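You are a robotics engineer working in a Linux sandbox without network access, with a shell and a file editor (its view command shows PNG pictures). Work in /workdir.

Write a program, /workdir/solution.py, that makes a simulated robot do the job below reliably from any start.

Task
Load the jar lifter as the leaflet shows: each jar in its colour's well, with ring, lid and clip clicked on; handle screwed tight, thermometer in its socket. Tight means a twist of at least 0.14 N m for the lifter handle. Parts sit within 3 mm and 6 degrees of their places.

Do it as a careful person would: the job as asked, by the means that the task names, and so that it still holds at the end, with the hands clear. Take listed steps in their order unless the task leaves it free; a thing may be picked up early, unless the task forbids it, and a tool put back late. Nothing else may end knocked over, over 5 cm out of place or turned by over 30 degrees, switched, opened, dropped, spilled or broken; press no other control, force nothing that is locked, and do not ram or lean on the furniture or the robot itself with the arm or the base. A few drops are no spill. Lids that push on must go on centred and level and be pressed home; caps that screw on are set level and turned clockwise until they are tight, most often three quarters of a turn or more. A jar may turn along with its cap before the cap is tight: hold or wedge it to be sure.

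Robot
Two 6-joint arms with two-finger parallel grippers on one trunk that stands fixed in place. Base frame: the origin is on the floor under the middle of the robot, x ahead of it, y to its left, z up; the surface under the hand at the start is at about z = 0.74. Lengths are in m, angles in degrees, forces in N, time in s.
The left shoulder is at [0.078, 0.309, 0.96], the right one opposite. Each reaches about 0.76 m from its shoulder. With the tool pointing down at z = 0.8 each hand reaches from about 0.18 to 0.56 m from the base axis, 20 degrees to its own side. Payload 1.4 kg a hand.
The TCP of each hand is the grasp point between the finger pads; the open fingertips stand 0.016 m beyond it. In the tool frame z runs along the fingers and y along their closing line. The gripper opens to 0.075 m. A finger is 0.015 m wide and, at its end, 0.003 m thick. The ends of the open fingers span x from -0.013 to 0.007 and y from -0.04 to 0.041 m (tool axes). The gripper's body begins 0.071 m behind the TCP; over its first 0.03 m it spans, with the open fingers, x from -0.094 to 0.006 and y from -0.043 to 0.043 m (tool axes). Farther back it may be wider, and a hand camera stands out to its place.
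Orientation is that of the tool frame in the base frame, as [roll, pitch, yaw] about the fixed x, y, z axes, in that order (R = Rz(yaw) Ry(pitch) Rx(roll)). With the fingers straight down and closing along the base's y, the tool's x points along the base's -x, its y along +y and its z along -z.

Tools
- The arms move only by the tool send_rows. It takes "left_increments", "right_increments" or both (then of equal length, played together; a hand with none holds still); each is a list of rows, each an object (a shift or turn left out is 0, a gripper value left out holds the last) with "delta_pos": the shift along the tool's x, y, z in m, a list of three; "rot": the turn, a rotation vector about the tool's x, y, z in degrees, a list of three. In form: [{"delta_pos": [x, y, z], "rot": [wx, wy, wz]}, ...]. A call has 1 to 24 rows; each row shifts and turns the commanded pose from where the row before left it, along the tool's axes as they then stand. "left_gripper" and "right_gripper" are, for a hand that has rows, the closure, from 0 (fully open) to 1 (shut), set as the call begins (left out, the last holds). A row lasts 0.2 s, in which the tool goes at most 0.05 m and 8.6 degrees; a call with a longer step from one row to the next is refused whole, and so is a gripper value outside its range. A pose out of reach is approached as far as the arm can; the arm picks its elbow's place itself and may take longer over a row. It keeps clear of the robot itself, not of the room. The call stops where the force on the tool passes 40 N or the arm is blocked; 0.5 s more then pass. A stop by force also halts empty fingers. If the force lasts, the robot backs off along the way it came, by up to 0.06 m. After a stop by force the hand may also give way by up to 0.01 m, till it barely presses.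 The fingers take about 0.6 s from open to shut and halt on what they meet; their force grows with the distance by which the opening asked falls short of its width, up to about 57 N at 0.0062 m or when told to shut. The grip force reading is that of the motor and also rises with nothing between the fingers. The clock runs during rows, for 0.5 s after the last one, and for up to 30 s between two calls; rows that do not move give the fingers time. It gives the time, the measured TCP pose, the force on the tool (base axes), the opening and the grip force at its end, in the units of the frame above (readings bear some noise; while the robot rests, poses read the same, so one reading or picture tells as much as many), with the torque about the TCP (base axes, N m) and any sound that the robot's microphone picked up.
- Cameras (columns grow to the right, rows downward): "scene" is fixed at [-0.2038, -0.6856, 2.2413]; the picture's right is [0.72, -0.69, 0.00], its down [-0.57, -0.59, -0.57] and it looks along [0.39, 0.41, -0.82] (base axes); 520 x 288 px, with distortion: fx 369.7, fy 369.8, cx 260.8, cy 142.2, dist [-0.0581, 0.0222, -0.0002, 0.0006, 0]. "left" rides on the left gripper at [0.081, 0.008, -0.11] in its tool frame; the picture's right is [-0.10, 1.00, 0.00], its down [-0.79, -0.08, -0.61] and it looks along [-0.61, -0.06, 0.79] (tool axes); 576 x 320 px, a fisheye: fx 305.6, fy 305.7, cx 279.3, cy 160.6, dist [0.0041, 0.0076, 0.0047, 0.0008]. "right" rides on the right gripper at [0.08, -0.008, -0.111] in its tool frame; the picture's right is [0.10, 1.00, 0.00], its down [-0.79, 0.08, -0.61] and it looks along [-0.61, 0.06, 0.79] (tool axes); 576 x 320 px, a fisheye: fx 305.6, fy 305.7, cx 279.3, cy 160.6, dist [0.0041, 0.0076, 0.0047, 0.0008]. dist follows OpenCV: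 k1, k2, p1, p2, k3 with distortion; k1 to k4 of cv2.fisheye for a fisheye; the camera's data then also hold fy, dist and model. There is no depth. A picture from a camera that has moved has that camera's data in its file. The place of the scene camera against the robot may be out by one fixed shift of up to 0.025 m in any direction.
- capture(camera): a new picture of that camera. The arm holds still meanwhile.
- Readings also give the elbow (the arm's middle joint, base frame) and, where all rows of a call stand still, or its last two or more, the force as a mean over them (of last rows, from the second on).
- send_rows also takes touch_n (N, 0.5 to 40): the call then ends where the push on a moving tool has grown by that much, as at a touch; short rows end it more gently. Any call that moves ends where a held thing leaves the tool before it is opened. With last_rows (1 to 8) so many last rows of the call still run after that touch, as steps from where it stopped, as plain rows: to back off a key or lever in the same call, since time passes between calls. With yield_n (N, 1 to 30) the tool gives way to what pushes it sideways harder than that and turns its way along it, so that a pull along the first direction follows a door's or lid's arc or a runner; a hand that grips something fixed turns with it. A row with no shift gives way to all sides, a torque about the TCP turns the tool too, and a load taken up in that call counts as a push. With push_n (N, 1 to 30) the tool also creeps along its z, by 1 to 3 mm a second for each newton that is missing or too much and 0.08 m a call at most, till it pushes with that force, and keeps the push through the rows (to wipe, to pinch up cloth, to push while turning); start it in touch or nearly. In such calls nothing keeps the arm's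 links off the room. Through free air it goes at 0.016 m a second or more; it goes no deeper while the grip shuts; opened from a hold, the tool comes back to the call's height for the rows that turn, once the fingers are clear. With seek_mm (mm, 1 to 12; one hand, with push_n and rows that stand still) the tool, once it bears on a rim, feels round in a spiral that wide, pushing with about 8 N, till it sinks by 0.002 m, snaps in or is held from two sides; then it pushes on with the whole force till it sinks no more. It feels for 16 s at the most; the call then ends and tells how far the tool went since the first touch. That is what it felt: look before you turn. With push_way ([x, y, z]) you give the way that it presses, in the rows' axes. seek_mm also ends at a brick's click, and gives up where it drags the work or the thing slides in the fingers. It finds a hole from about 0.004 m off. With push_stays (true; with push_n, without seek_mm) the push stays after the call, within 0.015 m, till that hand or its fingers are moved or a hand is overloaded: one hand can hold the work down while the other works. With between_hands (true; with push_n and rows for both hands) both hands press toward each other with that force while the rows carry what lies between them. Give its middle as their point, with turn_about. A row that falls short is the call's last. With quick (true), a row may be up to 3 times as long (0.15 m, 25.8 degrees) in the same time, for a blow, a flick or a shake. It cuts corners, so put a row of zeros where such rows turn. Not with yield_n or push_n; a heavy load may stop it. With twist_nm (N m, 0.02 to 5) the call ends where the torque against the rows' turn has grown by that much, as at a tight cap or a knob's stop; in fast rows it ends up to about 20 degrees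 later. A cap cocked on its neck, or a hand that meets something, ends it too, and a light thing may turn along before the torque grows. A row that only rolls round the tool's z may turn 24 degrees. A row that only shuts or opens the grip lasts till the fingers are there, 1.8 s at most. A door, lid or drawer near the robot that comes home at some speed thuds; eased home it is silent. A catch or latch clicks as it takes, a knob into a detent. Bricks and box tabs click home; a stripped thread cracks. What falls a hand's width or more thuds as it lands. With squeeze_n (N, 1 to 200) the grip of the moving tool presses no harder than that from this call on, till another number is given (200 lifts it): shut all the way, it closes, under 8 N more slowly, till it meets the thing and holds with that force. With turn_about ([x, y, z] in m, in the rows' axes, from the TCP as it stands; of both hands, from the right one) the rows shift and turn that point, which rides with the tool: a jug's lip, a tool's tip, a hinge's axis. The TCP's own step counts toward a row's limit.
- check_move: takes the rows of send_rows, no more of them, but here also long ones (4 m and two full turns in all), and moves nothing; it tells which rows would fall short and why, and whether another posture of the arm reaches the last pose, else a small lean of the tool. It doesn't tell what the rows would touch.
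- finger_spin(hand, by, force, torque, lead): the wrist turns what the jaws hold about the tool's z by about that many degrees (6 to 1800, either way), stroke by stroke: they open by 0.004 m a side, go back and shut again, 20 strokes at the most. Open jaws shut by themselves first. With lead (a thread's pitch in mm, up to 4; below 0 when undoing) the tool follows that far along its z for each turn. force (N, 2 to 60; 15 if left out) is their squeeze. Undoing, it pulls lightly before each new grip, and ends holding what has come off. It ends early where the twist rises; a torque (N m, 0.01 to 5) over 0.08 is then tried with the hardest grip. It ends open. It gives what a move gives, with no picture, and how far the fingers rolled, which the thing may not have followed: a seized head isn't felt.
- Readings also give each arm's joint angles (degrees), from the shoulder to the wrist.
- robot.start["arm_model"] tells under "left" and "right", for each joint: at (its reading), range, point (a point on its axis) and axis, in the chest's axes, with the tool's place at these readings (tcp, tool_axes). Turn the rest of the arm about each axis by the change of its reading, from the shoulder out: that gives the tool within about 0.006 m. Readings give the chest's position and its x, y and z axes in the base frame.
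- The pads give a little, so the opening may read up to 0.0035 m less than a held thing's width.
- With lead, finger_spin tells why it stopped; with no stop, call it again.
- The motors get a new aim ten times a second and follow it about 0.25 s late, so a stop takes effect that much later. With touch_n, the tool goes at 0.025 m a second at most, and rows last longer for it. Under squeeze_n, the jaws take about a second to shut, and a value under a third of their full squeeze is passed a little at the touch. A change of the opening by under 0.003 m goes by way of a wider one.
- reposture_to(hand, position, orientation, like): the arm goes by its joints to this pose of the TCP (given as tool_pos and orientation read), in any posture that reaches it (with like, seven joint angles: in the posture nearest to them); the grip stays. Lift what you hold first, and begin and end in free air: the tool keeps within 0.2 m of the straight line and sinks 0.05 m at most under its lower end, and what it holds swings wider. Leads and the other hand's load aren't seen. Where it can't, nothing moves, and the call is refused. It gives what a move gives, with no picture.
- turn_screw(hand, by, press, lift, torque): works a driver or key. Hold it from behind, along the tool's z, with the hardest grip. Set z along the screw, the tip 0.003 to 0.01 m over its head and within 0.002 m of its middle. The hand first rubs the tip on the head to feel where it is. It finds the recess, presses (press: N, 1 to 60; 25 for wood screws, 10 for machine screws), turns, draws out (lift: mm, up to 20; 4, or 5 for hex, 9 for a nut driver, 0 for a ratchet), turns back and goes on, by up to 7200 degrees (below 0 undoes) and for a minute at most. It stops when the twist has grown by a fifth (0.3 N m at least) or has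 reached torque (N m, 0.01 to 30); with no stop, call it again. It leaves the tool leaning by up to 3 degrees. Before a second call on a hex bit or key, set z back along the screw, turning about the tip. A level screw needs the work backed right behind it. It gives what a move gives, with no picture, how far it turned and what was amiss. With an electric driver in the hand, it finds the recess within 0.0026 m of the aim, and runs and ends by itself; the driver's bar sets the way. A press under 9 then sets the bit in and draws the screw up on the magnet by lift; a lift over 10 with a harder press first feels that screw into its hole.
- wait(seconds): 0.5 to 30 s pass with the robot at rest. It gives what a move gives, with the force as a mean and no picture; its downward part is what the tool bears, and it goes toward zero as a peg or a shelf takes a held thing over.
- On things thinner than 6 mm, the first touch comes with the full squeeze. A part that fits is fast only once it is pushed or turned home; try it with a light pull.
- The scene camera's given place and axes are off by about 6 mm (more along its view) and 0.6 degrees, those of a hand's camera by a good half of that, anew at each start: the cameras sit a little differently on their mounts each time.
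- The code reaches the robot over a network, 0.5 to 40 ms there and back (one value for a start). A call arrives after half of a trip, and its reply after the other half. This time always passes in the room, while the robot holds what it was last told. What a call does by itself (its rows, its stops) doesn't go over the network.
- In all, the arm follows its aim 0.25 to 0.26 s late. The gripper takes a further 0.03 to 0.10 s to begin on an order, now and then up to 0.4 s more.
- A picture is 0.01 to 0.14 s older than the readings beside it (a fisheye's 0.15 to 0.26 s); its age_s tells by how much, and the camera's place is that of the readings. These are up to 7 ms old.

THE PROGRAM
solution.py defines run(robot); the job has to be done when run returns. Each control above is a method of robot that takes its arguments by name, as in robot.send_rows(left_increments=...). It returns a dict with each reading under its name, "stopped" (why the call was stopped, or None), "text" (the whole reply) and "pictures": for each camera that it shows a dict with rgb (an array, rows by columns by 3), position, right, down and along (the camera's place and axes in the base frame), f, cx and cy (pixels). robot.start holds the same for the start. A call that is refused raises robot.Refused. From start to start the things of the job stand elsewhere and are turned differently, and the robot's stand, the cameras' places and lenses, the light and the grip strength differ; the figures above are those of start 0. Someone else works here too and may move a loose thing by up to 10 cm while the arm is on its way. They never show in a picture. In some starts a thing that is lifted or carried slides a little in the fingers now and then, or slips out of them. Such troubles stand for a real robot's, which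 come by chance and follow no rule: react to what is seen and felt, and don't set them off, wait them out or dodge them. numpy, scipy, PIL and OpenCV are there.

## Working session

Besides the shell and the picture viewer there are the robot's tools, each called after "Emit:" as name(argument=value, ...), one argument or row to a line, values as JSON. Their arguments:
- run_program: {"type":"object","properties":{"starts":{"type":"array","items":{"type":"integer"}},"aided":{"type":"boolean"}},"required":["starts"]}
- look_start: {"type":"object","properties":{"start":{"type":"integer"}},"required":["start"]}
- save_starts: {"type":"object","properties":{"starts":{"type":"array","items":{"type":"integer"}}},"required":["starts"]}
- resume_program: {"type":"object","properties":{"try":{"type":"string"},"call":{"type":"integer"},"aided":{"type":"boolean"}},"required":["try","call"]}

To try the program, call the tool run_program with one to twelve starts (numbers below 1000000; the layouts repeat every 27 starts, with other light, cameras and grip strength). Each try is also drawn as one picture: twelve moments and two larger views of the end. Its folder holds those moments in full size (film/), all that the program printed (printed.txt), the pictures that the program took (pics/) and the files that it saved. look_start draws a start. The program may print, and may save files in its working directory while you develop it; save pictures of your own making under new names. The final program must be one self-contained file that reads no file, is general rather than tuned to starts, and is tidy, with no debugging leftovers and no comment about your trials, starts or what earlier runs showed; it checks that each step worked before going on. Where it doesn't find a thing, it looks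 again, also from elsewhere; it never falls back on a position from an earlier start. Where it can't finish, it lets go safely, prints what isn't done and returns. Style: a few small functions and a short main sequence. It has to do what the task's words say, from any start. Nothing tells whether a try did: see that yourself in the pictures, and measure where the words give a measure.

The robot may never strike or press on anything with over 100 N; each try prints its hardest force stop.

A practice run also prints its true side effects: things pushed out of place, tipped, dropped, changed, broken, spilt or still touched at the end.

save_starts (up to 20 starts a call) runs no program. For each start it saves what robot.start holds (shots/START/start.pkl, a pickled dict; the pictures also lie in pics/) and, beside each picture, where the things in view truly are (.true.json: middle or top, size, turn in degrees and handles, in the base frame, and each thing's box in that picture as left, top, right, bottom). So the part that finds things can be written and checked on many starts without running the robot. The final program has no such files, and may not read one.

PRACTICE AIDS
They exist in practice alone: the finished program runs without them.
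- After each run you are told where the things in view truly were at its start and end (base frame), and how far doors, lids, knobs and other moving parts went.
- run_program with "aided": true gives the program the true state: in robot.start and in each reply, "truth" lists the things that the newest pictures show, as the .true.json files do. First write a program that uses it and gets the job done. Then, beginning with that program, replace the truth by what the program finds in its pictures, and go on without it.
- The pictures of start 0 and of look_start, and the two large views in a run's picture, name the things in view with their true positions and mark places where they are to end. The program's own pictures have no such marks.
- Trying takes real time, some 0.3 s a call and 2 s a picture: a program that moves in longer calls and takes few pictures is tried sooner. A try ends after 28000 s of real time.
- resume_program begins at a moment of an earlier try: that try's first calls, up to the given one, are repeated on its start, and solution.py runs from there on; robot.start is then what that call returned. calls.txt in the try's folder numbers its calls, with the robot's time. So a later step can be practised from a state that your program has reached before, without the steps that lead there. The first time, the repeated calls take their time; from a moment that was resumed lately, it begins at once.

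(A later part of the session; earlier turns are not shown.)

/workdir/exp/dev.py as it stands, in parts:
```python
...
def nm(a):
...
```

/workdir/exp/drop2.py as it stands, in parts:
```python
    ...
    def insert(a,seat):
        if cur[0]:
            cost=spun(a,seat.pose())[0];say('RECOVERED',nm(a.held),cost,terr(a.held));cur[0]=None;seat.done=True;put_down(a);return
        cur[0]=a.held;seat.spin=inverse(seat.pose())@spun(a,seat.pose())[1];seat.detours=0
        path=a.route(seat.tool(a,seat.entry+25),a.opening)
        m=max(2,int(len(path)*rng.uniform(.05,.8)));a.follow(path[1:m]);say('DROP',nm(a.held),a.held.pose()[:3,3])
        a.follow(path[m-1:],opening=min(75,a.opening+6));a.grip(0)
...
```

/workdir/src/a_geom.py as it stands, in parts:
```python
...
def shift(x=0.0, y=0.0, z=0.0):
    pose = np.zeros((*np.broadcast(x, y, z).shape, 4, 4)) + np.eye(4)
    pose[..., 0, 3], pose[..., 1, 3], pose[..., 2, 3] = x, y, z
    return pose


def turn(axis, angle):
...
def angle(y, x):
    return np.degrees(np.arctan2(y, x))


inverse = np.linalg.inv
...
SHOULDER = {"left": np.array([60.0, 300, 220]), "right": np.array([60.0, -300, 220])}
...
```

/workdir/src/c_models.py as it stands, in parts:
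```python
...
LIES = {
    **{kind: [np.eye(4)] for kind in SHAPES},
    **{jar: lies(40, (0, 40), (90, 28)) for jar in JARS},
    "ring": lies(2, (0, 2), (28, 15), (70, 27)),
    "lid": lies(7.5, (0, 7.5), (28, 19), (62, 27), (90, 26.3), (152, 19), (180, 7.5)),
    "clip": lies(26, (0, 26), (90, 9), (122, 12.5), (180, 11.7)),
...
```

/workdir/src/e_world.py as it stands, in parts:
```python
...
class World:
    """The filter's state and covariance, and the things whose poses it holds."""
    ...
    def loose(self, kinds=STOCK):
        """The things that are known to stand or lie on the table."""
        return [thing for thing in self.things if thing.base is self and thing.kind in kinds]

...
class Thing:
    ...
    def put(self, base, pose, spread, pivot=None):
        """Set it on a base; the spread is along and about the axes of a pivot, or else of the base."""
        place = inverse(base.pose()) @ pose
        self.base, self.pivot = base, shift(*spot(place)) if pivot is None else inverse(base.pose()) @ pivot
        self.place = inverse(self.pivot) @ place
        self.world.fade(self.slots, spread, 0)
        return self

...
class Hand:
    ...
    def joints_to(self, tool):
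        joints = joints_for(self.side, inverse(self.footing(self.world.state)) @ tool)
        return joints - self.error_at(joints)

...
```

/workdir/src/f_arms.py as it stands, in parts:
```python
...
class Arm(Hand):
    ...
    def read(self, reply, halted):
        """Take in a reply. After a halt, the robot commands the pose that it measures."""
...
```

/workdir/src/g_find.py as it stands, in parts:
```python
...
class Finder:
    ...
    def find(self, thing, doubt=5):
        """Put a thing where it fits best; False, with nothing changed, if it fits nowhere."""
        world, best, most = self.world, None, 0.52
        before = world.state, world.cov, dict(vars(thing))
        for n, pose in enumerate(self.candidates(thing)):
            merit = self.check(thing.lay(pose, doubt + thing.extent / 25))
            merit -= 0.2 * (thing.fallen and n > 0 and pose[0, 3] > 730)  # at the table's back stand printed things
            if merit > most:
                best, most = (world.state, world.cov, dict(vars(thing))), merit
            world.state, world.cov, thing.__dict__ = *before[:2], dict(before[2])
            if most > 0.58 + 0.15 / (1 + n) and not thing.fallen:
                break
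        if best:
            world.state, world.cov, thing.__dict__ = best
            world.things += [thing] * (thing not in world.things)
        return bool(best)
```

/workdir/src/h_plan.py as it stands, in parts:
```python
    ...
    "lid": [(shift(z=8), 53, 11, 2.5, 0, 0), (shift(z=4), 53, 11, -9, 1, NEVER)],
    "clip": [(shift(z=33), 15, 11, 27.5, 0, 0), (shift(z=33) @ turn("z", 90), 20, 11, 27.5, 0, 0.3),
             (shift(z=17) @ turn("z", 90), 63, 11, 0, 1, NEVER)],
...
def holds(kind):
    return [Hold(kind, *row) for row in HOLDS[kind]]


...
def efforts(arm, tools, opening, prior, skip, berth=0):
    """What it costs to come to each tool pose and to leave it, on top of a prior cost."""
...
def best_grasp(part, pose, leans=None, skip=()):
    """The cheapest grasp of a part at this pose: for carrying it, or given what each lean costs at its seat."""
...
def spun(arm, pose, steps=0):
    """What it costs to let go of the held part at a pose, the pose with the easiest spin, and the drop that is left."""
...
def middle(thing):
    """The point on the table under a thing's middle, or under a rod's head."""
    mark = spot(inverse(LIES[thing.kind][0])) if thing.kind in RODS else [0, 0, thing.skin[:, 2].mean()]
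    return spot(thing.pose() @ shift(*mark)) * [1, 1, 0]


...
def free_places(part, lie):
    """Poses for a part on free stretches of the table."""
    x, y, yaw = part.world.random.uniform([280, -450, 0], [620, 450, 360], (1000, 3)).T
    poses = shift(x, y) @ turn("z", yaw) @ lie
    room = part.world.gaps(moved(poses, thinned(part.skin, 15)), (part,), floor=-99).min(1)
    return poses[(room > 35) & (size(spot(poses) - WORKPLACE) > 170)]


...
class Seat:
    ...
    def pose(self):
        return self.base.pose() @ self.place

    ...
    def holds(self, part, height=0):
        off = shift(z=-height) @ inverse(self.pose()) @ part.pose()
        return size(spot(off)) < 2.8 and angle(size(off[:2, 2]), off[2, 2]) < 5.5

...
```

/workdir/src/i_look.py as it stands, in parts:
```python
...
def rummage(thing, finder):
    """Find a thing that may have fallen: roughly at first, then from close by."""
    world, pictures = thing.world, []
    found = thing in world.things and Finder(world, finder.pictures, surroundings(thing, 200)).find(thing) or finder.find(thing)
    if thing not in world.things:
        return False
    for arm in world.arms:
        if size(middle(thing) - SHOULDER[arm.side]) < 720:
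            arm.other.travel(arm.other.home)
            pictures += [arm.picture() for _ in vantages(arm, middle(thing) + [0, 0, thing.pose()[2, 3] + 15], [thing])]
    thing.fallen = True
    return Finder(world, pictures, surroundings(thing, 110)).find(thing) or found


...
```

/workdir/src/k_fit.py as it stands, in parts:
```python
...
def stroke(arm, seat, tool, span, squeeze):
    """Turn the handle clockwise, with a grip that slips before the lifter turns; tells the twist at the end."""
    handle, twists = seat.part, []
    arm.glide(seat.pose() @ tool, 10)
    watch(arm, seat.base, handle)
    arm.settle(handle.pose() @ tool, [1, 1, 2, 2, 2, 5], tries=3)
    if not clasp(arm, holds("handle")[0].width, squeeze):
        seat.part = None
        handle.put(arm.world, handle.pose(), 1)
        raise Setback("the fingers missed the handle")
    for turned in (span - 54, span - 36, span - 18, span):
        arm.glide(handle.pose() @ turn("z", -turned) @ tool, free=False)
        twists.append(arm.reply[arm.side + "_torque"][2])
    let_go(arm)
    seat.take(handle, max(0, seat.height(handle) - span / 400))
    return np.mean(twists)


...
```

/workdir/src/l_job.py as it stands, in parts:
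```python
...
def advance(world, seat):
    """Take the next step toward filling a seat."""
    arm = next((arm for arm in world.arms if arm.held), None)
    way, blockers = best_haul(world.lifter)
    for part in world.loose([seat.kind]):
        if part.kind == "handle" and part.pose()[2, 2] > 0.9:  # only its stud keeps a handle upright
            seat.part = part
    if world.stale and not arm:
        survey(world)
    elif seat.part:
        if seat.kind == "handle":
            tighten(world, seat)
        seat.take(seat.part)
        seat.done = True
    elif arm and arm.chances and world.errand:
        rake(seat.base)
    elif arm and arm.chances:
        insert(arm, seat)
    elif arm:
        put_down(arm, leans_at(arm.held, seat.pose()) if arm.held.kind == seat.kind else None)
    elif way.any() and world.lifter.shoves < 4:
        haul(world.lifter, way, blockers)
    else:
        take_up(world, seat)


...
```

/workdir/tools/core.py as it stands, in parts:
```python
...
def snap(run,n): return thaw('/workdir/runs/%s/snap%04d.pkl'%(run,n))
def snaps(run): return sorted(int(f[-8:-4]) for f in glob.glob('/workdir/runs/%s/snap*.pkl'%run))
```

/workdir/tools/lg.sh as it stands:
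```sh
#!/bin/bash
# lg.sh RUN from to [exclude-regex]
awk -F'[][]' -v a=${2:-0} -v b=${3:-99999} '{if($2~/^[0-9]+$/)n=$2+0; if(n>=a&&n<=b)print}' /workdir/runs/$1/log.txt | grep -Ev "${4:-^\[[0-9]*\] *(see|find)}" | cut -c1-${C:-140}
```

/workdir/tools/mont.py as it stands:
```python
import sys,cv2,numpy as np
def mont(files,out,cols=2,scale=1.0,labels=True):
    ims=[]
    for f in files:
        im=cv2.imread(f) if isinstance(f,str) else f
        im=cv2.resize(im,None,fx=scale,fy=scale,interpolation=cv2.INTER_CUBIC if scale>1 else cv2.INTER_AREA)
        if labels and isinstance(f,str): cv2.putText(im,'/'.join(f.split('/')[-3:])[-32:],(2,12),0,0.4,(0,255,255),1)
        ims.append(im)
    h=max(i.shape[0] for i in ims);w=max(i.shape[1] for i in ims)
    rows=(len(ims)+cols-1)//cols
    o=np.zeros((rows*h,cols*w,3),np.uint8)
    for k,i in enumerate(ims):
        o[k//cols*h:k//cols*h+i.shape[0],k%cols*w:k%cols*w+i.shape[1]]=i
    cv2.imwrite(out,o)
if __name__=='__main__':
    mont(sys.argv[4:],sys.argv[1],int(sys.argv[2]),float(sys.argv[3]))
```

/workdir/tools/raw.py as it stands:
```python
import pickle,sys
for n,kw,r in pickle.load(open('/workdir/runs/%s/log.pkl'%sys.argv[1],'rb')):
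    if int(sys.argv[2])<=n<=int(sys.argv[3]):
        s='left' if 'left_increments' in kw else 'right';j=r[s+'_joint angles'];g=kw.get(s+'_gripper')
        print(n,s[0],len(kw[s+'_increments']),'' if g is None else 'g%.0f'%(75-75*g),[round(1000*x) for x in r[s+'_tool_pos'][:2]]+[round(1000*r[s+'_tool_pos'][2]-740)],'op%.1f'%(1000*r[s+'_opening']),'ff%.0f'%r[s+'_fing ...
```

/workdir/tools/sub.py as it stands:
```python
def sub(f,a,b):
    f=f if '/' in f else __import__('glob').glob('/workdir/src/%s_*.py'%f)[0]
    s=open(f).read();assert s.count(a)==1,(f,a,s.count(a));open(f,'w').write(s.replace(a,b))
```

```bash
cd /workdir && cat tools/core.py tools/wl.py; ls runs/031_start108/snap02[6-9]*; python3 - <<'E'
import sys;sys.path.insert(0,'tools')
from core import *
import glob
for f in sorted(glob.glob('runs/031_start108/snap02[6-9]*'))[-7:]:
    r=snap('031_start108',int(f[-8:-4]));w=r[0]
    h=[t for t in w.stock if t.kind=='handle'][0];print(f[-8:-4],h.pose()[:3,2:].round(2).tolist(),h.fallen,h.base is w)
E
```

```text
import glob,sys,os,pickle,time
os.environ['OMP_NUM_THREADS']=os.environ['OPENBLAS_NUM_THREADS']='1'
sys.path.insert(0,'/workdir/tools')
from mont import mont
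for _f in sorted(glob.glob('/workdir/src/[a-y]_*.py')): exec(compile(open(_f).read(),_f,'exec'))
cv2.setNumThreads(1)
np.set_printoptions(precision=2,suppress=True,linewidth=200)
exec(open('/workdir/exp/dev.py').read())
def draw(m,w=None,zoom=320,text=''):
    px=m.pixels(m.points)[0]
    if len(px)==0: return np.zeros((zoom,zoom,3),'u1')
    c=(px.min(0)+px.max(0))/2;w=w or max(np.ptp(px,axis=0).max()*1.15+10,40);s=zoom/w
    im=cv2.warpAffine(m.picture.data['rgb'][...,::-1].copy(),np.array([[-s,0,zoom/2+s*c[0]],[0,-s,zoom/2+s*c[1]]]),(zoom,zoom),flags=cv2.INTER_CUBIC)
    g=m.trust*np.exp(-m.miss**2/2) if hasattr(m,'miss') and len(m.miss)==len(px) else np.zeros(len(px))
    for p,k in zip(px,g): cv2.circle(im,tuple(np.round((zoom/2-s*(p-c))*16).astype(int)),14,(0,255,0) if k>.5 else (255,0,0),-1,cv2.LINE_AA,4)
    cv2.putText(im,'%s e%.2f c%.2f s%.2f z%.1f'%(text,m.edge,m.colour,m.seen,size(m.z)),(2,12),0,0.42,(0,255,255),1)
    return im

class Dummy:
    start=pickle.load(open('/workdir/shots/0/start.pkl','rb'))
def thaw(f):
    d=pickle.load(gzip.open(f))
    if 'all' in d: w=unfreeze(d,Dummy)
    else:
        w=World();A=[Arm(Dummy,w,s) for s in SHOULDER]
        for t in d['things']: t['kind']+=' jar'*(t['kind']+' jar' in JARS)
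        w.things=w.things[1:]+[Thing(w,t['kind']) for t in d['things'][2:]];O=[w]+w.arms+w.things
        for a,v in zip(A,d['arms']): vars(a).update(v);a.held=O[v['held']] if v['held'] else None;a.body.solids=gripper(round(a.opening))
        for t,v in zip(w.things,d['things']): vars(t).update(v);t.base=O[v['base']]
        w.state,w.cov=d['state'],d['cov'];w.lifter=next(t for t in w.things if t.kind=='lifter')
    a=w.arms[d['cam']=='right'];return w,a,Picture(d['pic'],a),d['truth']
def snap(run,n): return thaw('/workdir/runs/%s/snap%04d.pkl'%(run,n))
def snaps(run): return sorted(int(f[-8:-4]) for f in glob.glob('/workdir/runs/%s/snap*.pkl'%run))
exec(open('/workdir/tools/core.py').read())
LAYS=sorted(int(f.split('lay')[-1][:-4]) for f in glob.glob('/workdir/view/lay[0-9]*.pkl'))
def world(n):
    w=World();A=[Arm(Dummy,w,s) for s in SHOULDER]
    for a in A: a.joints=a.aim=a.joints_to(a.home)
    for k,P in pickle.load(open('/workdir/view/lay%d.pkl'%n,'rb')):
        t=next(t for t in w.stock if t.kind==k and t not in w.things);w.things.append(t.lay(P,1))
    return w
def rad(t): return min(size((spot(t.pose()@shift(z=125*(t.kind in RODS)))-s)[:2]) for s in SHOULDER.values())
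runs/031_start108/snap0262.pkl
runs/031_start108/snap0264.pkl
runs/031_start108/snap0266.pkl
runs/031_start108/snap0270.pkl
runs/031_start108/snap0272.pkl
runs/031_start108/snap0275.pkl
runs/031_start108/snap0291.pkl
runs/031_start108/snap0293.pkl
runs/031_start108/snap0295.pkl
runs/031_start108/snap0297.pkl
runs/031_start108/snap0299.pkl
0272 [[0.51, 224.04], [0.86, -545.63], [0.06, 8.04]] False True
0275 [[0.51, 223.94], [0.86, -546.24], [0.07, 51.69]] False False
0291 [[0.01, 324.17], [0.02, 6.09], [1.0, 57.3]] True True
0293 [[0.01, 324.17], [0.02, 6.09], [1.0, 57.3]] True True
0295 [[0.01, 324.17], [0.02, 6.09], [1.0, 57.3]] True True
0297 [[0.01, 324.17], [0.02, 6.09], [1.0, 57.3]] True True
0299 [[0.01, 324.17], [0.02, 6.09], [1.0, 57.3]] True True
```

```bash
cd /workdir && python3 - <<'E'
exec(open('/workdir/tools/sub.py').read())
sub('l','''if part.kind == "handle" and part.pose()[2, 2] > 0.9:  # only its stud keeps a handle upright''','''if part.kind == "handle" and part.pose()[2, 2] > 0.9 and not part.fallen:  # only its stud keeps it upright''')
sub('k','''        handle.put(arm.world, handle.pose(), 1)
''','''        handle.put(arm.world, handle.pose(), 1).fallen = True
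''')
E
X='(see|find) [LR]? ?(li|ri|ha|bo|bl|go|ap|pl|th)'; C=170 tools/lg.sh 031_start106 337 480 "$X|find cl" | head -34; echo; C=170 tools/lg.sh 031_start107 249 400 '(see|find) ' | head -14; cat tools/see.py
```

```text
[337] DROP clip1 [364.7 114.4 75.2]
[347] > survey 
[374] > rummage clip1 
[374] FIND clip1 T 0.62 err[-20.0 -1.8 1.5] at[428 138 9] t90/96.4 y-23
[400] FIND clip1 T 0.59 err[-19.0 -0.2 -0.0] at[428 138 9] t90/90.0 y-23
[400] < rummage T
[400] > pick clip1 <L w20 lean90 c3.0> 0
[405]  see L clip1 T m0.68 c0.75 s1.00 z0.7 [-0.2 -0.1 0.0 0.0 0.0] err[-19.2 -0.3 -0.0] at[428 138 9] t90/90.0 y-23
[407]  see L clip1 T m0.55 c0.64 s1.00 z0.5 [0.0 0.0 -0.0 0.0 0.0] err[-19.2 -0.7 -0.0] at[428 138 9] t90/90.0 y-23
[407]  see L clip0 None m0.86 c1.00 s0.11 z0.9 [0.0 0.0 0.0 0.0 0.0] err[-20.9 -1.6 -0.0] at[577 165 19] t0/0.0 y97
[413]  see L clip1 T m0.53 c0.56 s0.96 z2.2 [0.1 0.1 -0.0 0.0 -0.0] err[-19.1 -0.6 -0.0] at[428 138 9] t90/90.0 y-23
[418]  see L clip1 T m0.48 c0.42 s0.95 z2.9 [0.0 0.1 -0.0 0.0 -0.0] err[-20.0 -1.5 -0.0] at[429 139 9] t90/90.0 y-22
[423] JOLT m0.45 L clip1 T m0.53 c0.37 s0.96 z1.4 [0.4 1.3 -0.0 0.0 -0.0] err[-19.0 -0.4 -0.0] at[429 139 9] t90/90.0 y-22
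[423] AT [1.4 -1.9 11.0 1.9 1.3 -1.4] q [-33 44 3 -47 2 -79] cant2 droop [-11.8 10.1 -16.0 0.9 3.2 0.9]
[424] CLASP 20 0.00
[424] SETBACK pick the fingers missed the clip
[429] > survey 
[456] > rummage clip1 
[456] FIND clip1 T 0.62 err[-17.4 8.4 -0.0] at[428 138 9] t90/90.0 y-23
[477] FIND clip1 T 0.61 err[-19.4 0.2 -0.0] at[430 147 9] t90/90.0 y-23
[477] < rummage T
[477] > pick clip1 <L w20 lean80 c2.9> 0

[249] DROP thermometer [314.3 -176.3 50.7]
[250]  !! ['heard: thud']
[260] > survey 
[287] > rummage thermometer 
[287] FIND thermometer F 0.41 
[287] FIND thermometer F 0.42 
[308] FIND thermometer F 0.35 
[308] < rummage F
[336] > rummage thermometer 
[336] FIND thermometer F 0.44 
[336] FIND thermometer F 0.43 
[356] FIND thermometer F 0.41 
[356] < rummage F
[382] > rummage thermometer 
# see.py RUN n:kind[,kind] ...   (n: alone = whole picture)  -> view/a.png
from core import *
ims=[];Z=int(os.environ.get('Z',330))
for arg in sys.argv[1:]:
    if ':' not in arg: run=arg;continue
    n,kinds=arg.split(':');n=str(min(k for k in snaps(run) if k>=int(n)));w,a,p,T=snap(run,int(n))
    if not kinds:
        im=cv2.resize(p.data['rgb'][::-1,::-1,::-1],(2*Z,Z),interpolation=cv2.INTER_CUBIC);cv2.putText(im,n,(2,12),0,0.42,(0,255,255),1);ims+=[im[:,:Z],im[:,Z:]];continue
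    for k in kinds.split(','):
        th=min([t for t in w.things if t.kind==k or k=='jar' and t.kind in FRUITS],key=lambda t:size(spot(t.pose())-spot(a.pose()))+1e3*(t is a.body))
        m=Match(p,th);ims.append(draw(m,zoom=Z,text=n));b=th.pose()
        if m.edge>.36: m.accept()
        print(n,'e%.2f c%.2f s%.2f'%(m.edge,m.colour,m.seen),terr(th,T),'moved',step_between(b,th.pose()))
mont(ims,'view/a.png',min(len(ims),1980//Z))
```

```bash
cd /workdir && Z=330 python3 tools/see.py 031_start106 405: 405:clip 413: 413:clip 423: 423:clip 031_start107 304: 308:; python3 tools/raw.py 031_start106 405 425
```

```text
405 e0.67 c0.75 s1.00 err[-19.2  -0.3  -0.0] at[428 138   9] t90/90.0 y-23 moved [-0.2 -0.1  0.0  0.0  0.0  0.0]
413 e0.53 c0.56 s0.96 err[-19.1  -0.6  -0.0] at[428 138   9] t90/90.0 y-23 moved [ 0.1  0.1 -0.0  0.0 -0.0  0.1]
423 e0.48 c0.35 s0.95 err[-20.0  -1.4  -0.0] at[429 139   9] t90/90.0 y-22 moved [ 0.1  0.1 -0.0  0.0 -0.0  0.0]
406 l 9  [422, 118, 45] op33.0 ff0 F [0, 0, 1] T [0, 2, 5] [33.1, 40.1, 96.6, 41.3, 90.7, -80.1] 
408 l 8  [424, 119, 36] op33.0 ff0 F [-1, 0, 7] T [8, 4, 3] [32.8, 41.3, 97.0, 39.6, 90.6, -80.2] 
409 l 3  [423, 119, 35] op33.0 ff0 F [-3, 0, 9] T [2, 7, 0] [33.1, 41.4, 96.9, 39.5, 91.1, -80.0] 
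410 l 3  [424, 119, 35] op33.0 ff0 F [-3, -1, 10] T [7, 3, 2] [33.2, 41.7, 96.6, 39.9, 91.4, -79.9] 
411 l 3  [424, 118, 34] op33.0 ff1 F [-3, 0, 11] T [12, 21, 1] [33.3, 42.1, 96.1, 40.4, 91.7, -79.9] 
412 l 3  [424, 119, 34] op33.0 ff1 F [-4, -1, 14] T [19, 22, -1] [33.1, 42.4, 95.5, 40.9, 91.2, -79.9] 
414 l 3  [424, 119, 33] op33.3 ff1 F [-4, -1, 15] T [16, 24, -1] [33.2, 42.9, 94.8, 41.6, 91.4, -79.9] 
415 l 3  [424, 119, 33] op33.0 ff1 F [-3, -1, 15] T [16, 27, -3] [33.1, 43.3, 94.2, 42.3, 91.5, -79.3] 
416 l 3  [425, 119, 33] op33.0 ff1 F [-4, -2, 15] T [16, 21, 0] [33.1, 43.7, 93.4, 43.0, 91.5, -79.1] 
417 l 3  [425, 119, 33] op33.0 ff0 F [-2, -1, 13] T [16, 22, -4] [33.1, 44.0, 92.9, 43.6, 91.5, -79.1] 
419 l 3  [425, 119, 34] op33.0 ff1 F [0, -3, 13] T [15, 24, -2] [33.0, 43.2, 94.2, 42.2, 91.5, -79.1] 
420 l 3  [424, 120, 33] op33.0 ff1 F [-3, -2, 14] T [17, 24, 0] [33.0, 43.3, 94.1, 42.4, 91.5, -79.1] 
421 l 3  [424, 120, 33] op33.0 ff1 F [-2, -2, 14] T [19, 28, 1] [33.1, 43.6, 93.7, 42.7, 91.5, -79.1] 
422 l 3  [424, 120, 33] op33.0 ff0 F [-2, -2, 14] T [15, 20, -2] [33.0, 43.6, 93.6, 42.9, 91.5, -79.1] 
424 l 7 g0 [426, 120, 32] op0.0 ff44 F [-1, -2, 12] T [6, 2, 0] [33.0, 44.2, 92.8, 43.4, 91.8, -78.9] 
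425 l 11  [414, 134, 49] op0.0 ff44 F [1, 0, -1] T [3, -2, 0] [32.0, 42.1, 92.4, 49.6, 91.1, -79.3] 
```

View /workdir/view/a.png

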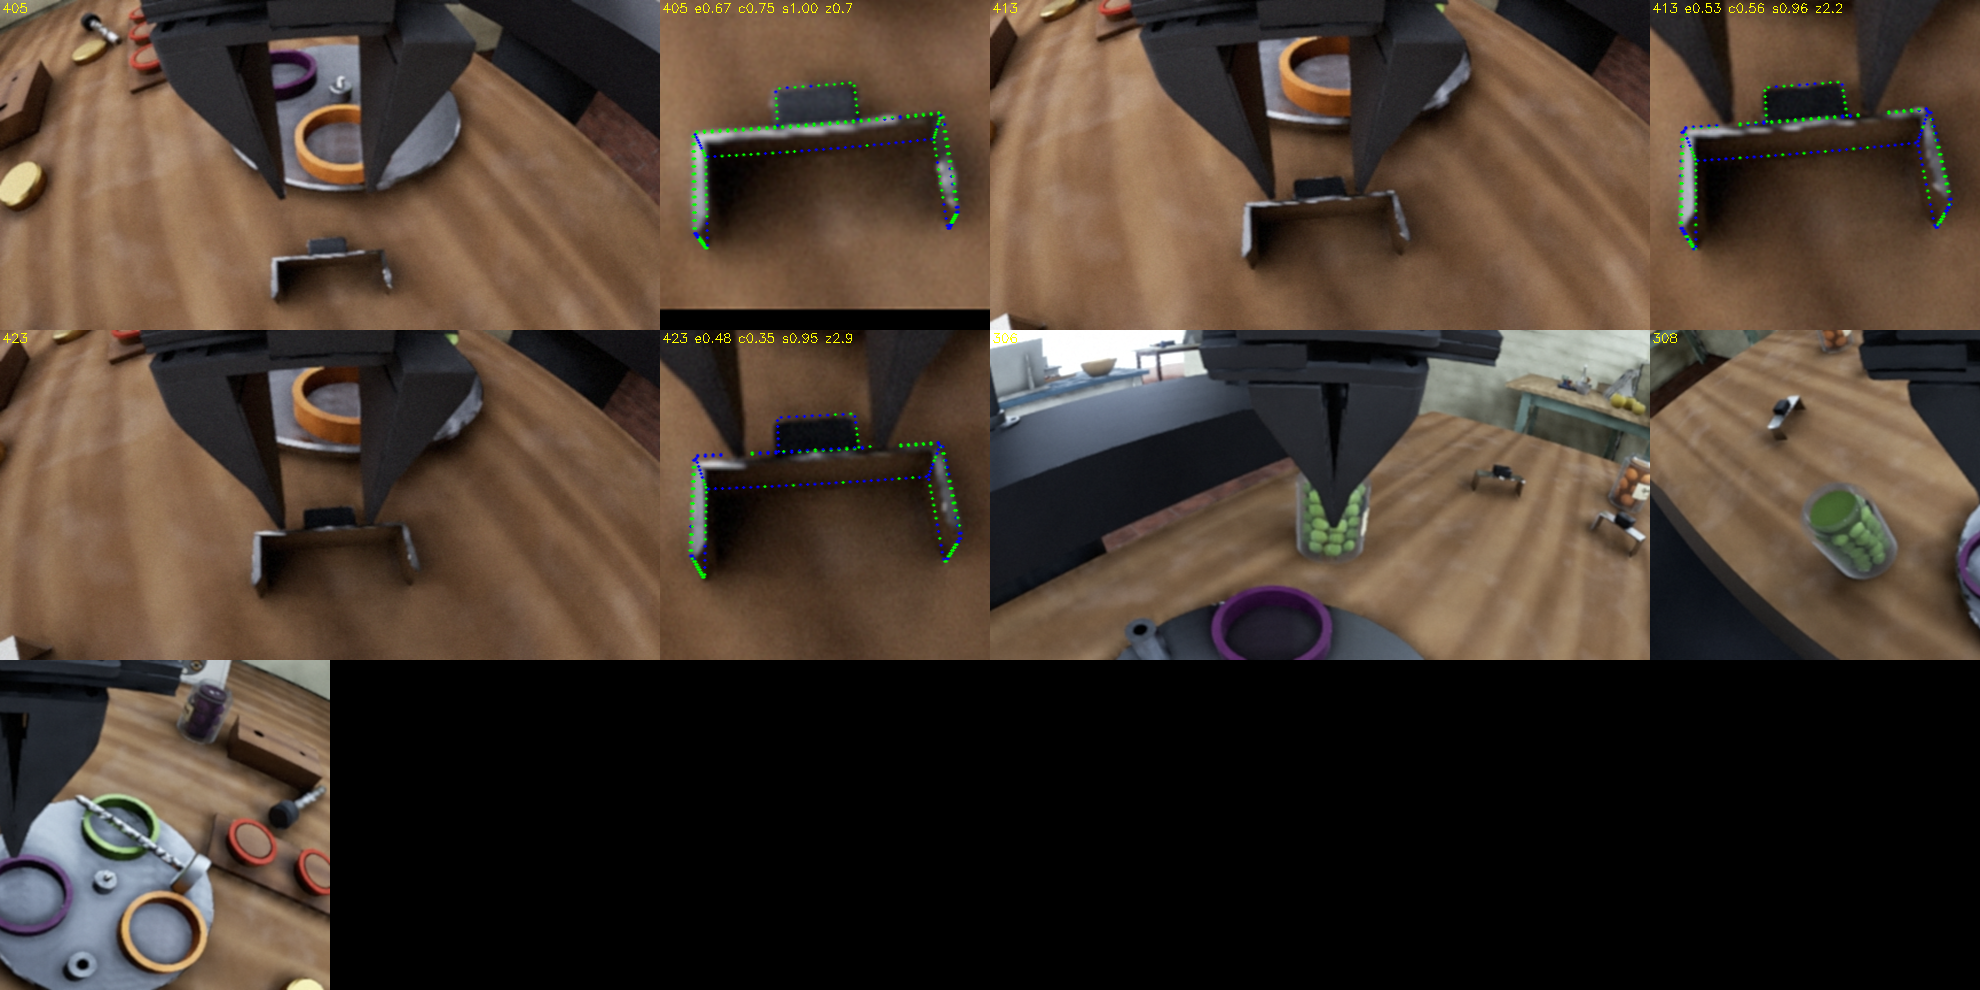

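```bash
cd /workdir && X='(see|find) '; C=150 tools/lg.sh 031_start114 147 436 "$X|survey|rummage" | head -24; echo; C=150 tools/lg.sh 031_start114 608 760 "$X|survey|rummage|release" | head -24; echo; C=150 tools/lg.sh 031_start116 245 400 "$X|survey|rummage" | head -24; echo;  C=150 tools/lg.sh 031_start116 602 700 "$X|survey|rummage" | head -12; echo; C=150 tools/lg.sh 031_start105 543 760 "$X|survey|rummage" | head -12
```

```text
[147] DROP clip1 [515.0 118.5 131.9]
[182] FIND clip1 F 0.36 
[182] FIND clip1 T 0.67 err[-6.3 -0.1 -0.0] at[650 -42 9] t90/90.0 y-146
[201] FIND clip1 T 0.67 err[-1.2 0.7 -0.0] at[650 -42 9] t90/90.0 y-146
[201] > uncover clip1
[201] > rake clip1
[201] SHOVE L r643 c603 [-37.7 -39.9] tilt52
[201] SHOVE R r643 c599 [-53.1 -13.4] tilt49
[222] AT [-3.3 -2.9 -2.0 -1.7 1.0 -1.6] q [20 72 -37 -81 7 -23] cant21 droop [-0.3 1.1 0.9 0.1 -0.4 0.2]
[301] FIND clip1 T 0.65 err[-4.5 -0.5 -0.0] at[621 -50 9] t90/90.0 y-166
[323] FIND clip1 T 0.62 err[-5.1 -1.0 -0.0] at[621 -50 9] t90/90.0 y-166
[323] > uncover clip1
[323] > rake clip1
[323] SHOVE L r610 c571 [-51.1 -19.6] tilt42
[323] SHOVE R r610 c561 [-48.2 -26.4] tilt29
[335] AT [-0.4 -0.4 0.2 0.9 0.4 -1.7] q [28 71 -40 -60 4 112] cant28 droop [-1.3 -0.7 -2.2 -0.1 -0.0 -0.3]
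[411] FIND clip1 T 0.70 err[-6.1 0.8 -0.0] at[601 -83 9] t90/90.0 y-137
[435] FIND clip1 T 0.65 err[-5.2 0.4 -0.0] at[601 -83 9] t90/90.0 y-137
[435] GIVEUP clip
[435] < fill T
[435] > fill [thermometer/lift]
[435] > pick thermometer <R w38 lean77 c0.2> 0

[608] DROP clip2 [566.5 158.2 128.6]
[609]  !! ['heard: thud']
[645] FIND clip2 F 0.40 
[645] FIND clip2 T 0.70 err[-5.3 0.2 -0.3] at[556 206 19] t180/180.0 y-171
[655] FIND clip2 T 0.64 err[-6.5 -0.2 -0.3] at[556 206 19] t180/180.0 y-171
[655] > pick clip2 <L w63 lean140 c6.2> 0
[663] AT [-0.4 -1.0 0.1 -0.1 0.3 0.2] q [6 63 -17 -49 -40 94] cant0 droop [-2.0 -3.6 1.0 -0.0 0.1 0.2]
[666] > put_down L 
[704] FIND clip2 T 0.67 err[-5.5 -0.0 -0.0] at[488 -107 9] t90/90.0 y21
[732] FIND clip2 T 0.64 err[-5.3 0.5 -0.0] at[488 -107 9] t90/90.0 y21
[732] > pick clip2 <R w20 lean70 c2.6> 0
[742] AT [-0.1 -0.9 0.4 -0.6 -0.1 -0.8] q [11 61 -22 -36 19 -79] cant0 droop [0.4 0.5 -1.5 -0.5 -0.4 -0.3]
[745] > put_down R 
[758] > pick clip2 <R w20 lean70 c2.5> 0
[760] cap
[760] cpu 279.46

[245] DROP clip1 [609.8 -169.0 38.7]
[277] FIND clip1 T 0.54 err[-71.8 97.7 0.0] at[223 103 19] t0/0.0 y-92
[297] FIND clip1 F 0.38 
[297] > uncover clip1
[297] > rake clip1
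[297] SHOVE L r648 c1528 [48.7 24.6] tilt0
[297] SHOVE R r648 c1331 [29.0 46.1] tilt63
[297] SETBACK rake the clip can't be drawn nearer
[351] FIND clip1 F 0.45 
[351] FIND clip1 T 0.55 err[-1.1 -5.6 -0.0] at[637 -133 9] t90/90.0 y-28
[358] FIND clip1 T 0.61 err[0.4 -5.4 -0.0] at[637 -133 9] t90/90.0 y-28
[358] > uncover clip1
[358] > rake clip1
[358] SHOVE L r598 c560 [-51.1 -19.8] tilt61
[358] SHOVE R r598 c548 [-52.0 -17.3] tilt25
[379] AT [0.3 1.0 0.7 2.2 0.8 -0.7] q [18 69 -42 -56 6 62] cant20 droop [0.3 1.3 -1.0 -0.1 0.2 0.1]
[399] GIVEUP clip
[399] < fill T
[399] > fill [ring/lift]

[602] DROP clip0 [416.7 158.7 128.0]
[603]  !! ['heard: thud']
[635] FIND clip0 F 0.34 
[635] FIND clip0 T 0.59 err[0.2 -4.9 1.4] at[605 -147 9] t90/95.4 y9
[643] FIND clip0 T 0.63 err[1.3 -5.1 0.0] at[605 -147 9] t90/90.0 y9
[643] > uncover clip0
[643] > rake clip0
[643] SHOVE L r566 c526 [-49.6 -23.7] tilt62
[643] SHOVE R r566 c516 [-53.8 -10.5] tilt25
[647] JOLT m0.49 R handle T m0.59 c0.37 s0.65 z1.1 [-6.2 -2.6 6.9 -3.0 -0.3] err[2.5 -7.7 0.4] at[637 29 19] t93/92.9 y179
[659] JOLT m0.53 R clip0 T m0.62 c0.48 s0.83 z0.4 [-2.3 0.1 -0.0 0.0 0.0] err[1.9 -5.5 -0.0] at[602 -146 9] t90/90.0 y11
[661] JOLT m0.51 R clip0 T m0.61 c0.43 s0.83 z0.3 [-0.9 1.3 0.0 0.0 0.0] err[1.1 -4.2 -0.0] at[602 -146 9] t90/90.0 y11

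[543] DROP clip0 [409.9 315.7 132.2]
[578] FIND clip0 F 0.49 
[578] FIND clip0 T 0.54 err[-212.5 -516.2 10.0] at[353 310 9] t90/0.0 y46
[599] FIND clip0 F 0.33 
[599] > uncover clip0
[599] > rake clip0
[599] SHOVE L r669 c1504 [23.4 -49.4] tilt65
[599] SHOVE R r669 c1792 [54.9 2.8] tilt0
[599] SETBACK rake the clip can't be drawn nearer
[656] FIND clip0 F 0.40 
[656] FIND clip0 F 0.40 
[677] FIND clip0 F 0.43 
```

```bash
cd /workdir && python3 - <<'E'
exec(open('/workdir/tools/sub.py').read())
sub('h','(shift(z=33) @ turn("z", 90), 20, 11, 27.5, 0, 0.3)','(shift(z=33) @ turn("z", 90), 20, 11, 29.5, 0, 0.3)')
sub('i','''find(thing) or found
''','''find(thing) if pictures else found
''')
sub('g','''            merit -= 0.2 * (thing.fallen and n > 0 and pose[0, 3] > 730)  # at the table's back stand printed things''',
'''            merit -= 0.2 * (thing.fallen and n > 0 and not 165 < middle(thing)[0] < 730)  # the table's edges mislead''')
E
cat > tools/q1.py <<'E'
import sys;sys.path.insert(0,'/workdir/tools')
from core import *
def near(run,n): return snap(run,min(k for k in snaps(run) if k>=n))
for run,n,kind in [('031_start114',757,'clip'),('031_start114',733,'clip'),('031_start106',405,'clip'),('031_start109',490,'handle'),('031_start117',438,'handle'),('031_start108',321,'handle')]:
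    w,a,p,T=near(run,n) if kind=='clip' else snap(run,max(k for k in snaps(run) if k<n))
    part=min(w.loose([kind]),key=lambda t:t.pose()[2,2]);pose=part.pose()
    print(run,nm(pose),'tilt %.0f'%np.degrees(np.arccos(pose[2,2])),nm(best_grasp(part,pose)))
    if kind=='clip':
        h=holds(kind)[1];L=angle(-h.tools[0,:,2,0],-h.tools[0,:,2,2])
        for arm in w.arms:
            c=efforts(arm,pose@h.tools,h.opening,0*h.carrying,[part]).min(0);print('  ',nm(arm),[(round(l),round(x,1)) for l,x in zip(L,c) if x<99])
E
python3 tools/q1.py; C=150 tools/lg.sh 031_start109 280 353 'see|find' | head -20
```

```text
031_start114 [609 -96   9] tilt 90 <L w15 lean-180 cinf>
   L []
   R []
031_start114 [608 -96   9] tilt 90 <L w15 lean-180 cinf>
   L []
   R []
031_start106 [417 155   9] tilt 90 <L w20 lean-80 c2.8>
   L [(-80, 0.4), (80, 1.1), (90, 0.3), (100, 0.4)]
   R []
031_start109 [328   4  59] tilt 0 <R w14 lean-35 c0.3>
031_start117 [ 257 -426    7] tilt 75 <R w14 lean-70 c0.2>
031_start108 [ 219 -547    7] tilt 86 <R w14 lean91 c0.3>
[284] FIND clip0 T 0.63 err[-9.7 1.4 -0.0] at[503 98 9] t90/90.0 y-31
[284] < rummage T
[284] > pick clip0 <L w20 lean80 c2.7> 0
[297] AT [0.3 -1.1 0.0 -0.3 -0.0 0.1] q [-36 60 -23 -39 9 -87] cant0 droop [-1.3 2.5 -1.7 0.6 0.1 0.2]
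[300] > put_down L 
[309] > release L [279 352 9] .. L
[315] < release T
[316] > pick clip0 <L w20 lean60 c2.2> 0
[323] AT [0.8 0.3 0.6 -0.1 -0.2 0.2] q [28 51 8 -32 -11 16] cant0 droop [-1.0 0.2 1.3 0.0 -0.1 0.2]
[326] > put_down L 
[332] > release L [482 76 0] .. L
[338] < release T
[339] JOLT m0.40 L plum jar T m0.56 c0.03 s0.68 z1.3 [6.8 -1.4 0.0 -0.0 0.0] err[-3.5 -0.3 0.5] at[508 175 41] t0/0.0 y-108
[339] > pick clip0 <L w15 lean10 c0.1> 2
[350] AT [-0.3 -0.7 0.3 0.2 -0.2 -0.4] q [-27 54 -21 -39 9 67] cant0 droop [-0.1 1.8 0.2 0.0 0.3 0.0]
[353] JOLT m0.43 L plum jar T m0.65 c0.47 s0.53 z1.2 [-5.1 5.7 0.0 -0.0 0.0] err[-8.5 5.1 0.5] at[508 175 41] t0/0.0 y-108
[353] RECOVERED clip0 0.03 err[-10.0 1.8 0.3] at[484 81 57] t1/1.7 y44
[353] > put_down L
```

```bash
cd /workdir && cat > tools/q1.py <<'E'
import sys;sys.path.insert(0,'/workdir/tools')
from core import *
w,a,p,T=snap('031_start114',max(snaps('031_start114')))
part=min(w.loose(['clip']),key=lambda t:t.pose()[0,3]);pose=part.pose();print(nm(pose),nm(best_grasp(part,pose)))
h=holds('clip')[1];L=angle(-h.tools[0,:,2,0]*0+h.tools[0,:,2,0]*-1,-h.tools[0,:,2,2])
for arm in w.arms:
    c=efforts(arm,pose@h.tools,h.opening,0*h.carrying,[part]).min(0);print('  ',nm(arm),[(round(l),round(x,1)) for l,x in zip(L,c) if x<99])
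# what can be set upright
arm=w.arms[1]
for l,tool in zip(L,h.tools[0]):
    if 45<abs(l)<95:
        arm.held=part.put(arm,arm.pose()@inverse(tool),1)
        R=[spun(arm,pl) for pl in free_places(part,LIES['clip'][0])[:60]];R=[r for r in R if r[0]<99]
        print(round(l),len(R),R and ['%.1f'%min(r[0] for r in R),'%.1f'%R[0][2]])
E
python3 tools/q1.py
```

```text
[ 302 -292    9] <R w20 lean70 c2.5>
   L []
   R [(70, 0.5), (80, 0.3), (90, 0.2), (100, 0.3), (110, 0.5)]
-80 0 []
-55 1 ['1.4', '0.0']
-50 1 ['0.5', '0.0']
45 13 ['0.0', '0.0']
50 6 ['0.0', '0.0']
55 8 ['0.2', '0.0']
60 5 ['1.4', '3.6']
70 0 []
80 0 []
90 0 []
```

```bash
cd /workdir && python3 - <<'E'
exec(open('/workdir/tools/sub.py').read())
sub('h','(shift(z=33) @ turn("z", 90), 20, 11, 29.5, 0, 0.3)','(shift(z=32) @ turn("z", 90), 20, 14, 29.5, 0, 0.3)')
E
python3 tools/q1.py; cat > tools/q2.py <<'E'
exec(open('/workdir/tools/wl.py').read())
# map of the best carrying grasp for fallen parts on an empty table
w=World();A=[Arm(Dummy,w,s) for s in SHOULDER]
for a in A: a.joints=a.aim=a.joints_to(a.home)
for kind,li in [('clip',1),('clip',3),('lid',5),('plum jar',1)]:
    part=next(t for t in w.stock if t.kind==kind);print(kind,li)
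    for y in (0,300):
        for x in (200,230,300,450,550,620):
            o=[]
            for yaw in range(0,360,45):
                g=best_grasp(part,shift(x,y)@turn('z',yaw)@LIES[kind][li]);o.append('%2d/%4.0f'%(g.hold.width,angle(-g.tool[2,0],-g.tool[2,2])) if g.cost<99 else '   -   ')
            print('  ',x,y,' '.join(o))
E
python3 tools/q2.py
```

```text
[ 302 -292    9] <R w20 lean70 c2.3>
   L []
   R [(70, 0.3), (80, 0.2), (90, 0.1), (100, 0.1), (110, 0.2)]
-90 0 []
-80 0 []
-60 1 ['3.0', '8.0']
-55 1 ['1.6', '0.0']
-50 1 ['2.0', '0.0']
45 13 ['0.0', '0.0']
50 6 ['0.0', '0.0']
55 6 ['0.1', '0.0']
60 3 ['1.4', '3.6']
70 0 []
80 0 []
90 0 []
clip 1
   200 0    -    20/  55 20/  55 20/  55    -    63/-120    -       -   
   230 0    -    20/ -50 20/  60 20/ -50    -    63/-110 63/-120 63/-110
   300 0 20/ -50 20/ -50 20/  70 20/ -50 20/ -50 20/ -80 20/-100 20/ -80
   450 0 20/ -50 20/ -80 20/ 100 20/ -80 20/ -50 20/ -50 20/ -50 20/ -50
   550 0 20/ -45 20/ 130 20/ 130 20/ 130 20/ -45 20/ -50 20/ -50 20/ -50
   620 0    -    20/ 130 20/ 130 20/ 130    -    20/ -50 20/ -45 20/ -50
   200 300    -    20/  55 20/  55 20/  55    -    63/-120    -       -   
   230 300    -    20/  55 20/  55 20/  55    -    63/-110 63/-120 63/-110
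   300 300 20/ -45 20/  60 20/  60 20/  60 20/  60 20/ -80 20/-100 20/ -80
   450 300 20/  60 20/  80 20/  80 20/  80 20/  60 20/ -50 20/ -50 20/ -50
   550 300 20/ -60 20/ 100 20/ 100 20/ 100 20/ -60 20/ -50 20/ -45 20/ -50
   620 300    -    20/ 130 20/ 130 20/ 130    -    20/ -50 20/ -45 20/ -50
clip 3
   200 0    -       -    63/ 140    -       -       -    63/ 140    -   
   230 0    -    63/ 140 63/ 150 63/ 140    -    63/ 140 63/ 150 63/ 140
   300 0 63/-140 20/-160 63/ 160 20/-160 63/-140 20/-160 63/ 160 20/-160
   450 0 20/-160 63/-140 63/-140 63/-140 20/-160 63/-140 63/-140 63/-140
   550 0 63/-130 63/-140 63/-140 63/-140 63/-130 63/-140 63/-140 63/-140
   620 0    -    63/-130 63/-130 63/-130    -    63/-130 63/-130 63/-130
   200 300    -       -    63/ 140    -       -       -    63/ 140    -   
   230 300    -    63/ 140 63/ 140 63/ 140    -    63/ 140 63/ 140 63/ 140
   300 300 63/-130 63/ 140 63/ 150 63/ 140 63/-130 63/ 140 63/ 150 63/ 140
   450 300 20/-160 20/-160 63/-140 20/-160 20/-160 20/-160 63/-140 20/-160
   550 300 20/-160 63/-140 63/-140 63/-140 20/-160 63/-140 63/-140 63/-140
   620 300    -    63/-140 63/-140 63/-140    -    63/-140 63/-140 63/-140
lid 5
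   200 0 53/ 140 53/ 140 53/ 140 53/ 140 53/ 140 53/ 140 53/ 140 53/ 140
   230 0 53/ 150 53/ 150 53/ 150 53/ 150 53/ 150 53/ 150 53/ 150 53/ 150
   300 0 53/-140 53/-140 53/-140 53/-140 53/-140 53/-140 53/-140 53/-140
   450 0 53/-140 53/-140 53/-140 53/-140 53/-140 53/-140 53/-140 53/-140
   550 0 53/-140 53/-140 53/-140 53/-140 53/-140 53/-140 53/-140 53/-140
   620 0 53/-140 53/-140 53/-140 53/-140 53/-140 53/-140 53/-140 53/-140
   200 300 53/ 140 53/ 140 53/ 140 53/ 140 53/ 140 53/ 140 53/ 140 53/ 140
   230 300 53/ 150 53/ 150 53/ 150 53/ 150 53/ 150 53/ 150 53/ 150 53/ 150
   300 300 53/-140 53/-140 53/-140 53/-140 53/-140 53/-140 53/-140 53/-140
   450 300 53/-140 53/-140 53/-140 53/-140 53/-140 53/-140 53/-140 53/-140
   550 300 53/-140 53/-140 53/-140 53/-140 53/-140 53/-140 53/-140 53/-140
   620 300 53/-140 53/-140 53/-140 53/-140 53/-140 53/-140 53/-140 53/-140
plum jar 1
   200 0    -    56/  45 56/  50 56/  45    -       -       -       -   
   230 0 56/ -45 56/  50 56/  60 56/  50 56/ -45 56/-110 56/-130 56/-120
   300 0 56/ -45 56/  50 56/  70 56/  50 56/ -45 56/ -70 56/-100 56/ -80
   450 0 56/ -45 56/  60 56/ 100 56/  60 56/ -45 56/ -45 56/ -45 56/ -45
   550 0 56/ -45 56/ -80 56/ 120 56/ -80 56/ -45 56/ -45 56/ -45 56/ -45
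   620 0 56/ -45 56/ 140 56/ 130 56/ 140 56/ -45 56/ -45 56/ -45 56/ -45
   200 300    -    56/  45 56/  50 56/  45    -       -       -       -   
   230 300 56/ -40 56/  50 56/  50 56/  50 56/ -70 56/-110 56/-130 56/-120
   300 300 56/ -45 56/  55 56/  60 56/  55 56/  50 56/ -80 56/-100 56/ -80
   450 300 56/  50 56/  80 56/  80 56/  80 56/  50 56/ -45 56/ -45 56/ -45
   550 300 56/  60 56/  90 56/ 100 56/  90 56/  60 56/ -45 56/ -45 56/ -45
   620 300 56/ -70 56/ 110 56/ 120 56/ 110 56/ -70 56/ -45 56/ -45 56/ -45
```

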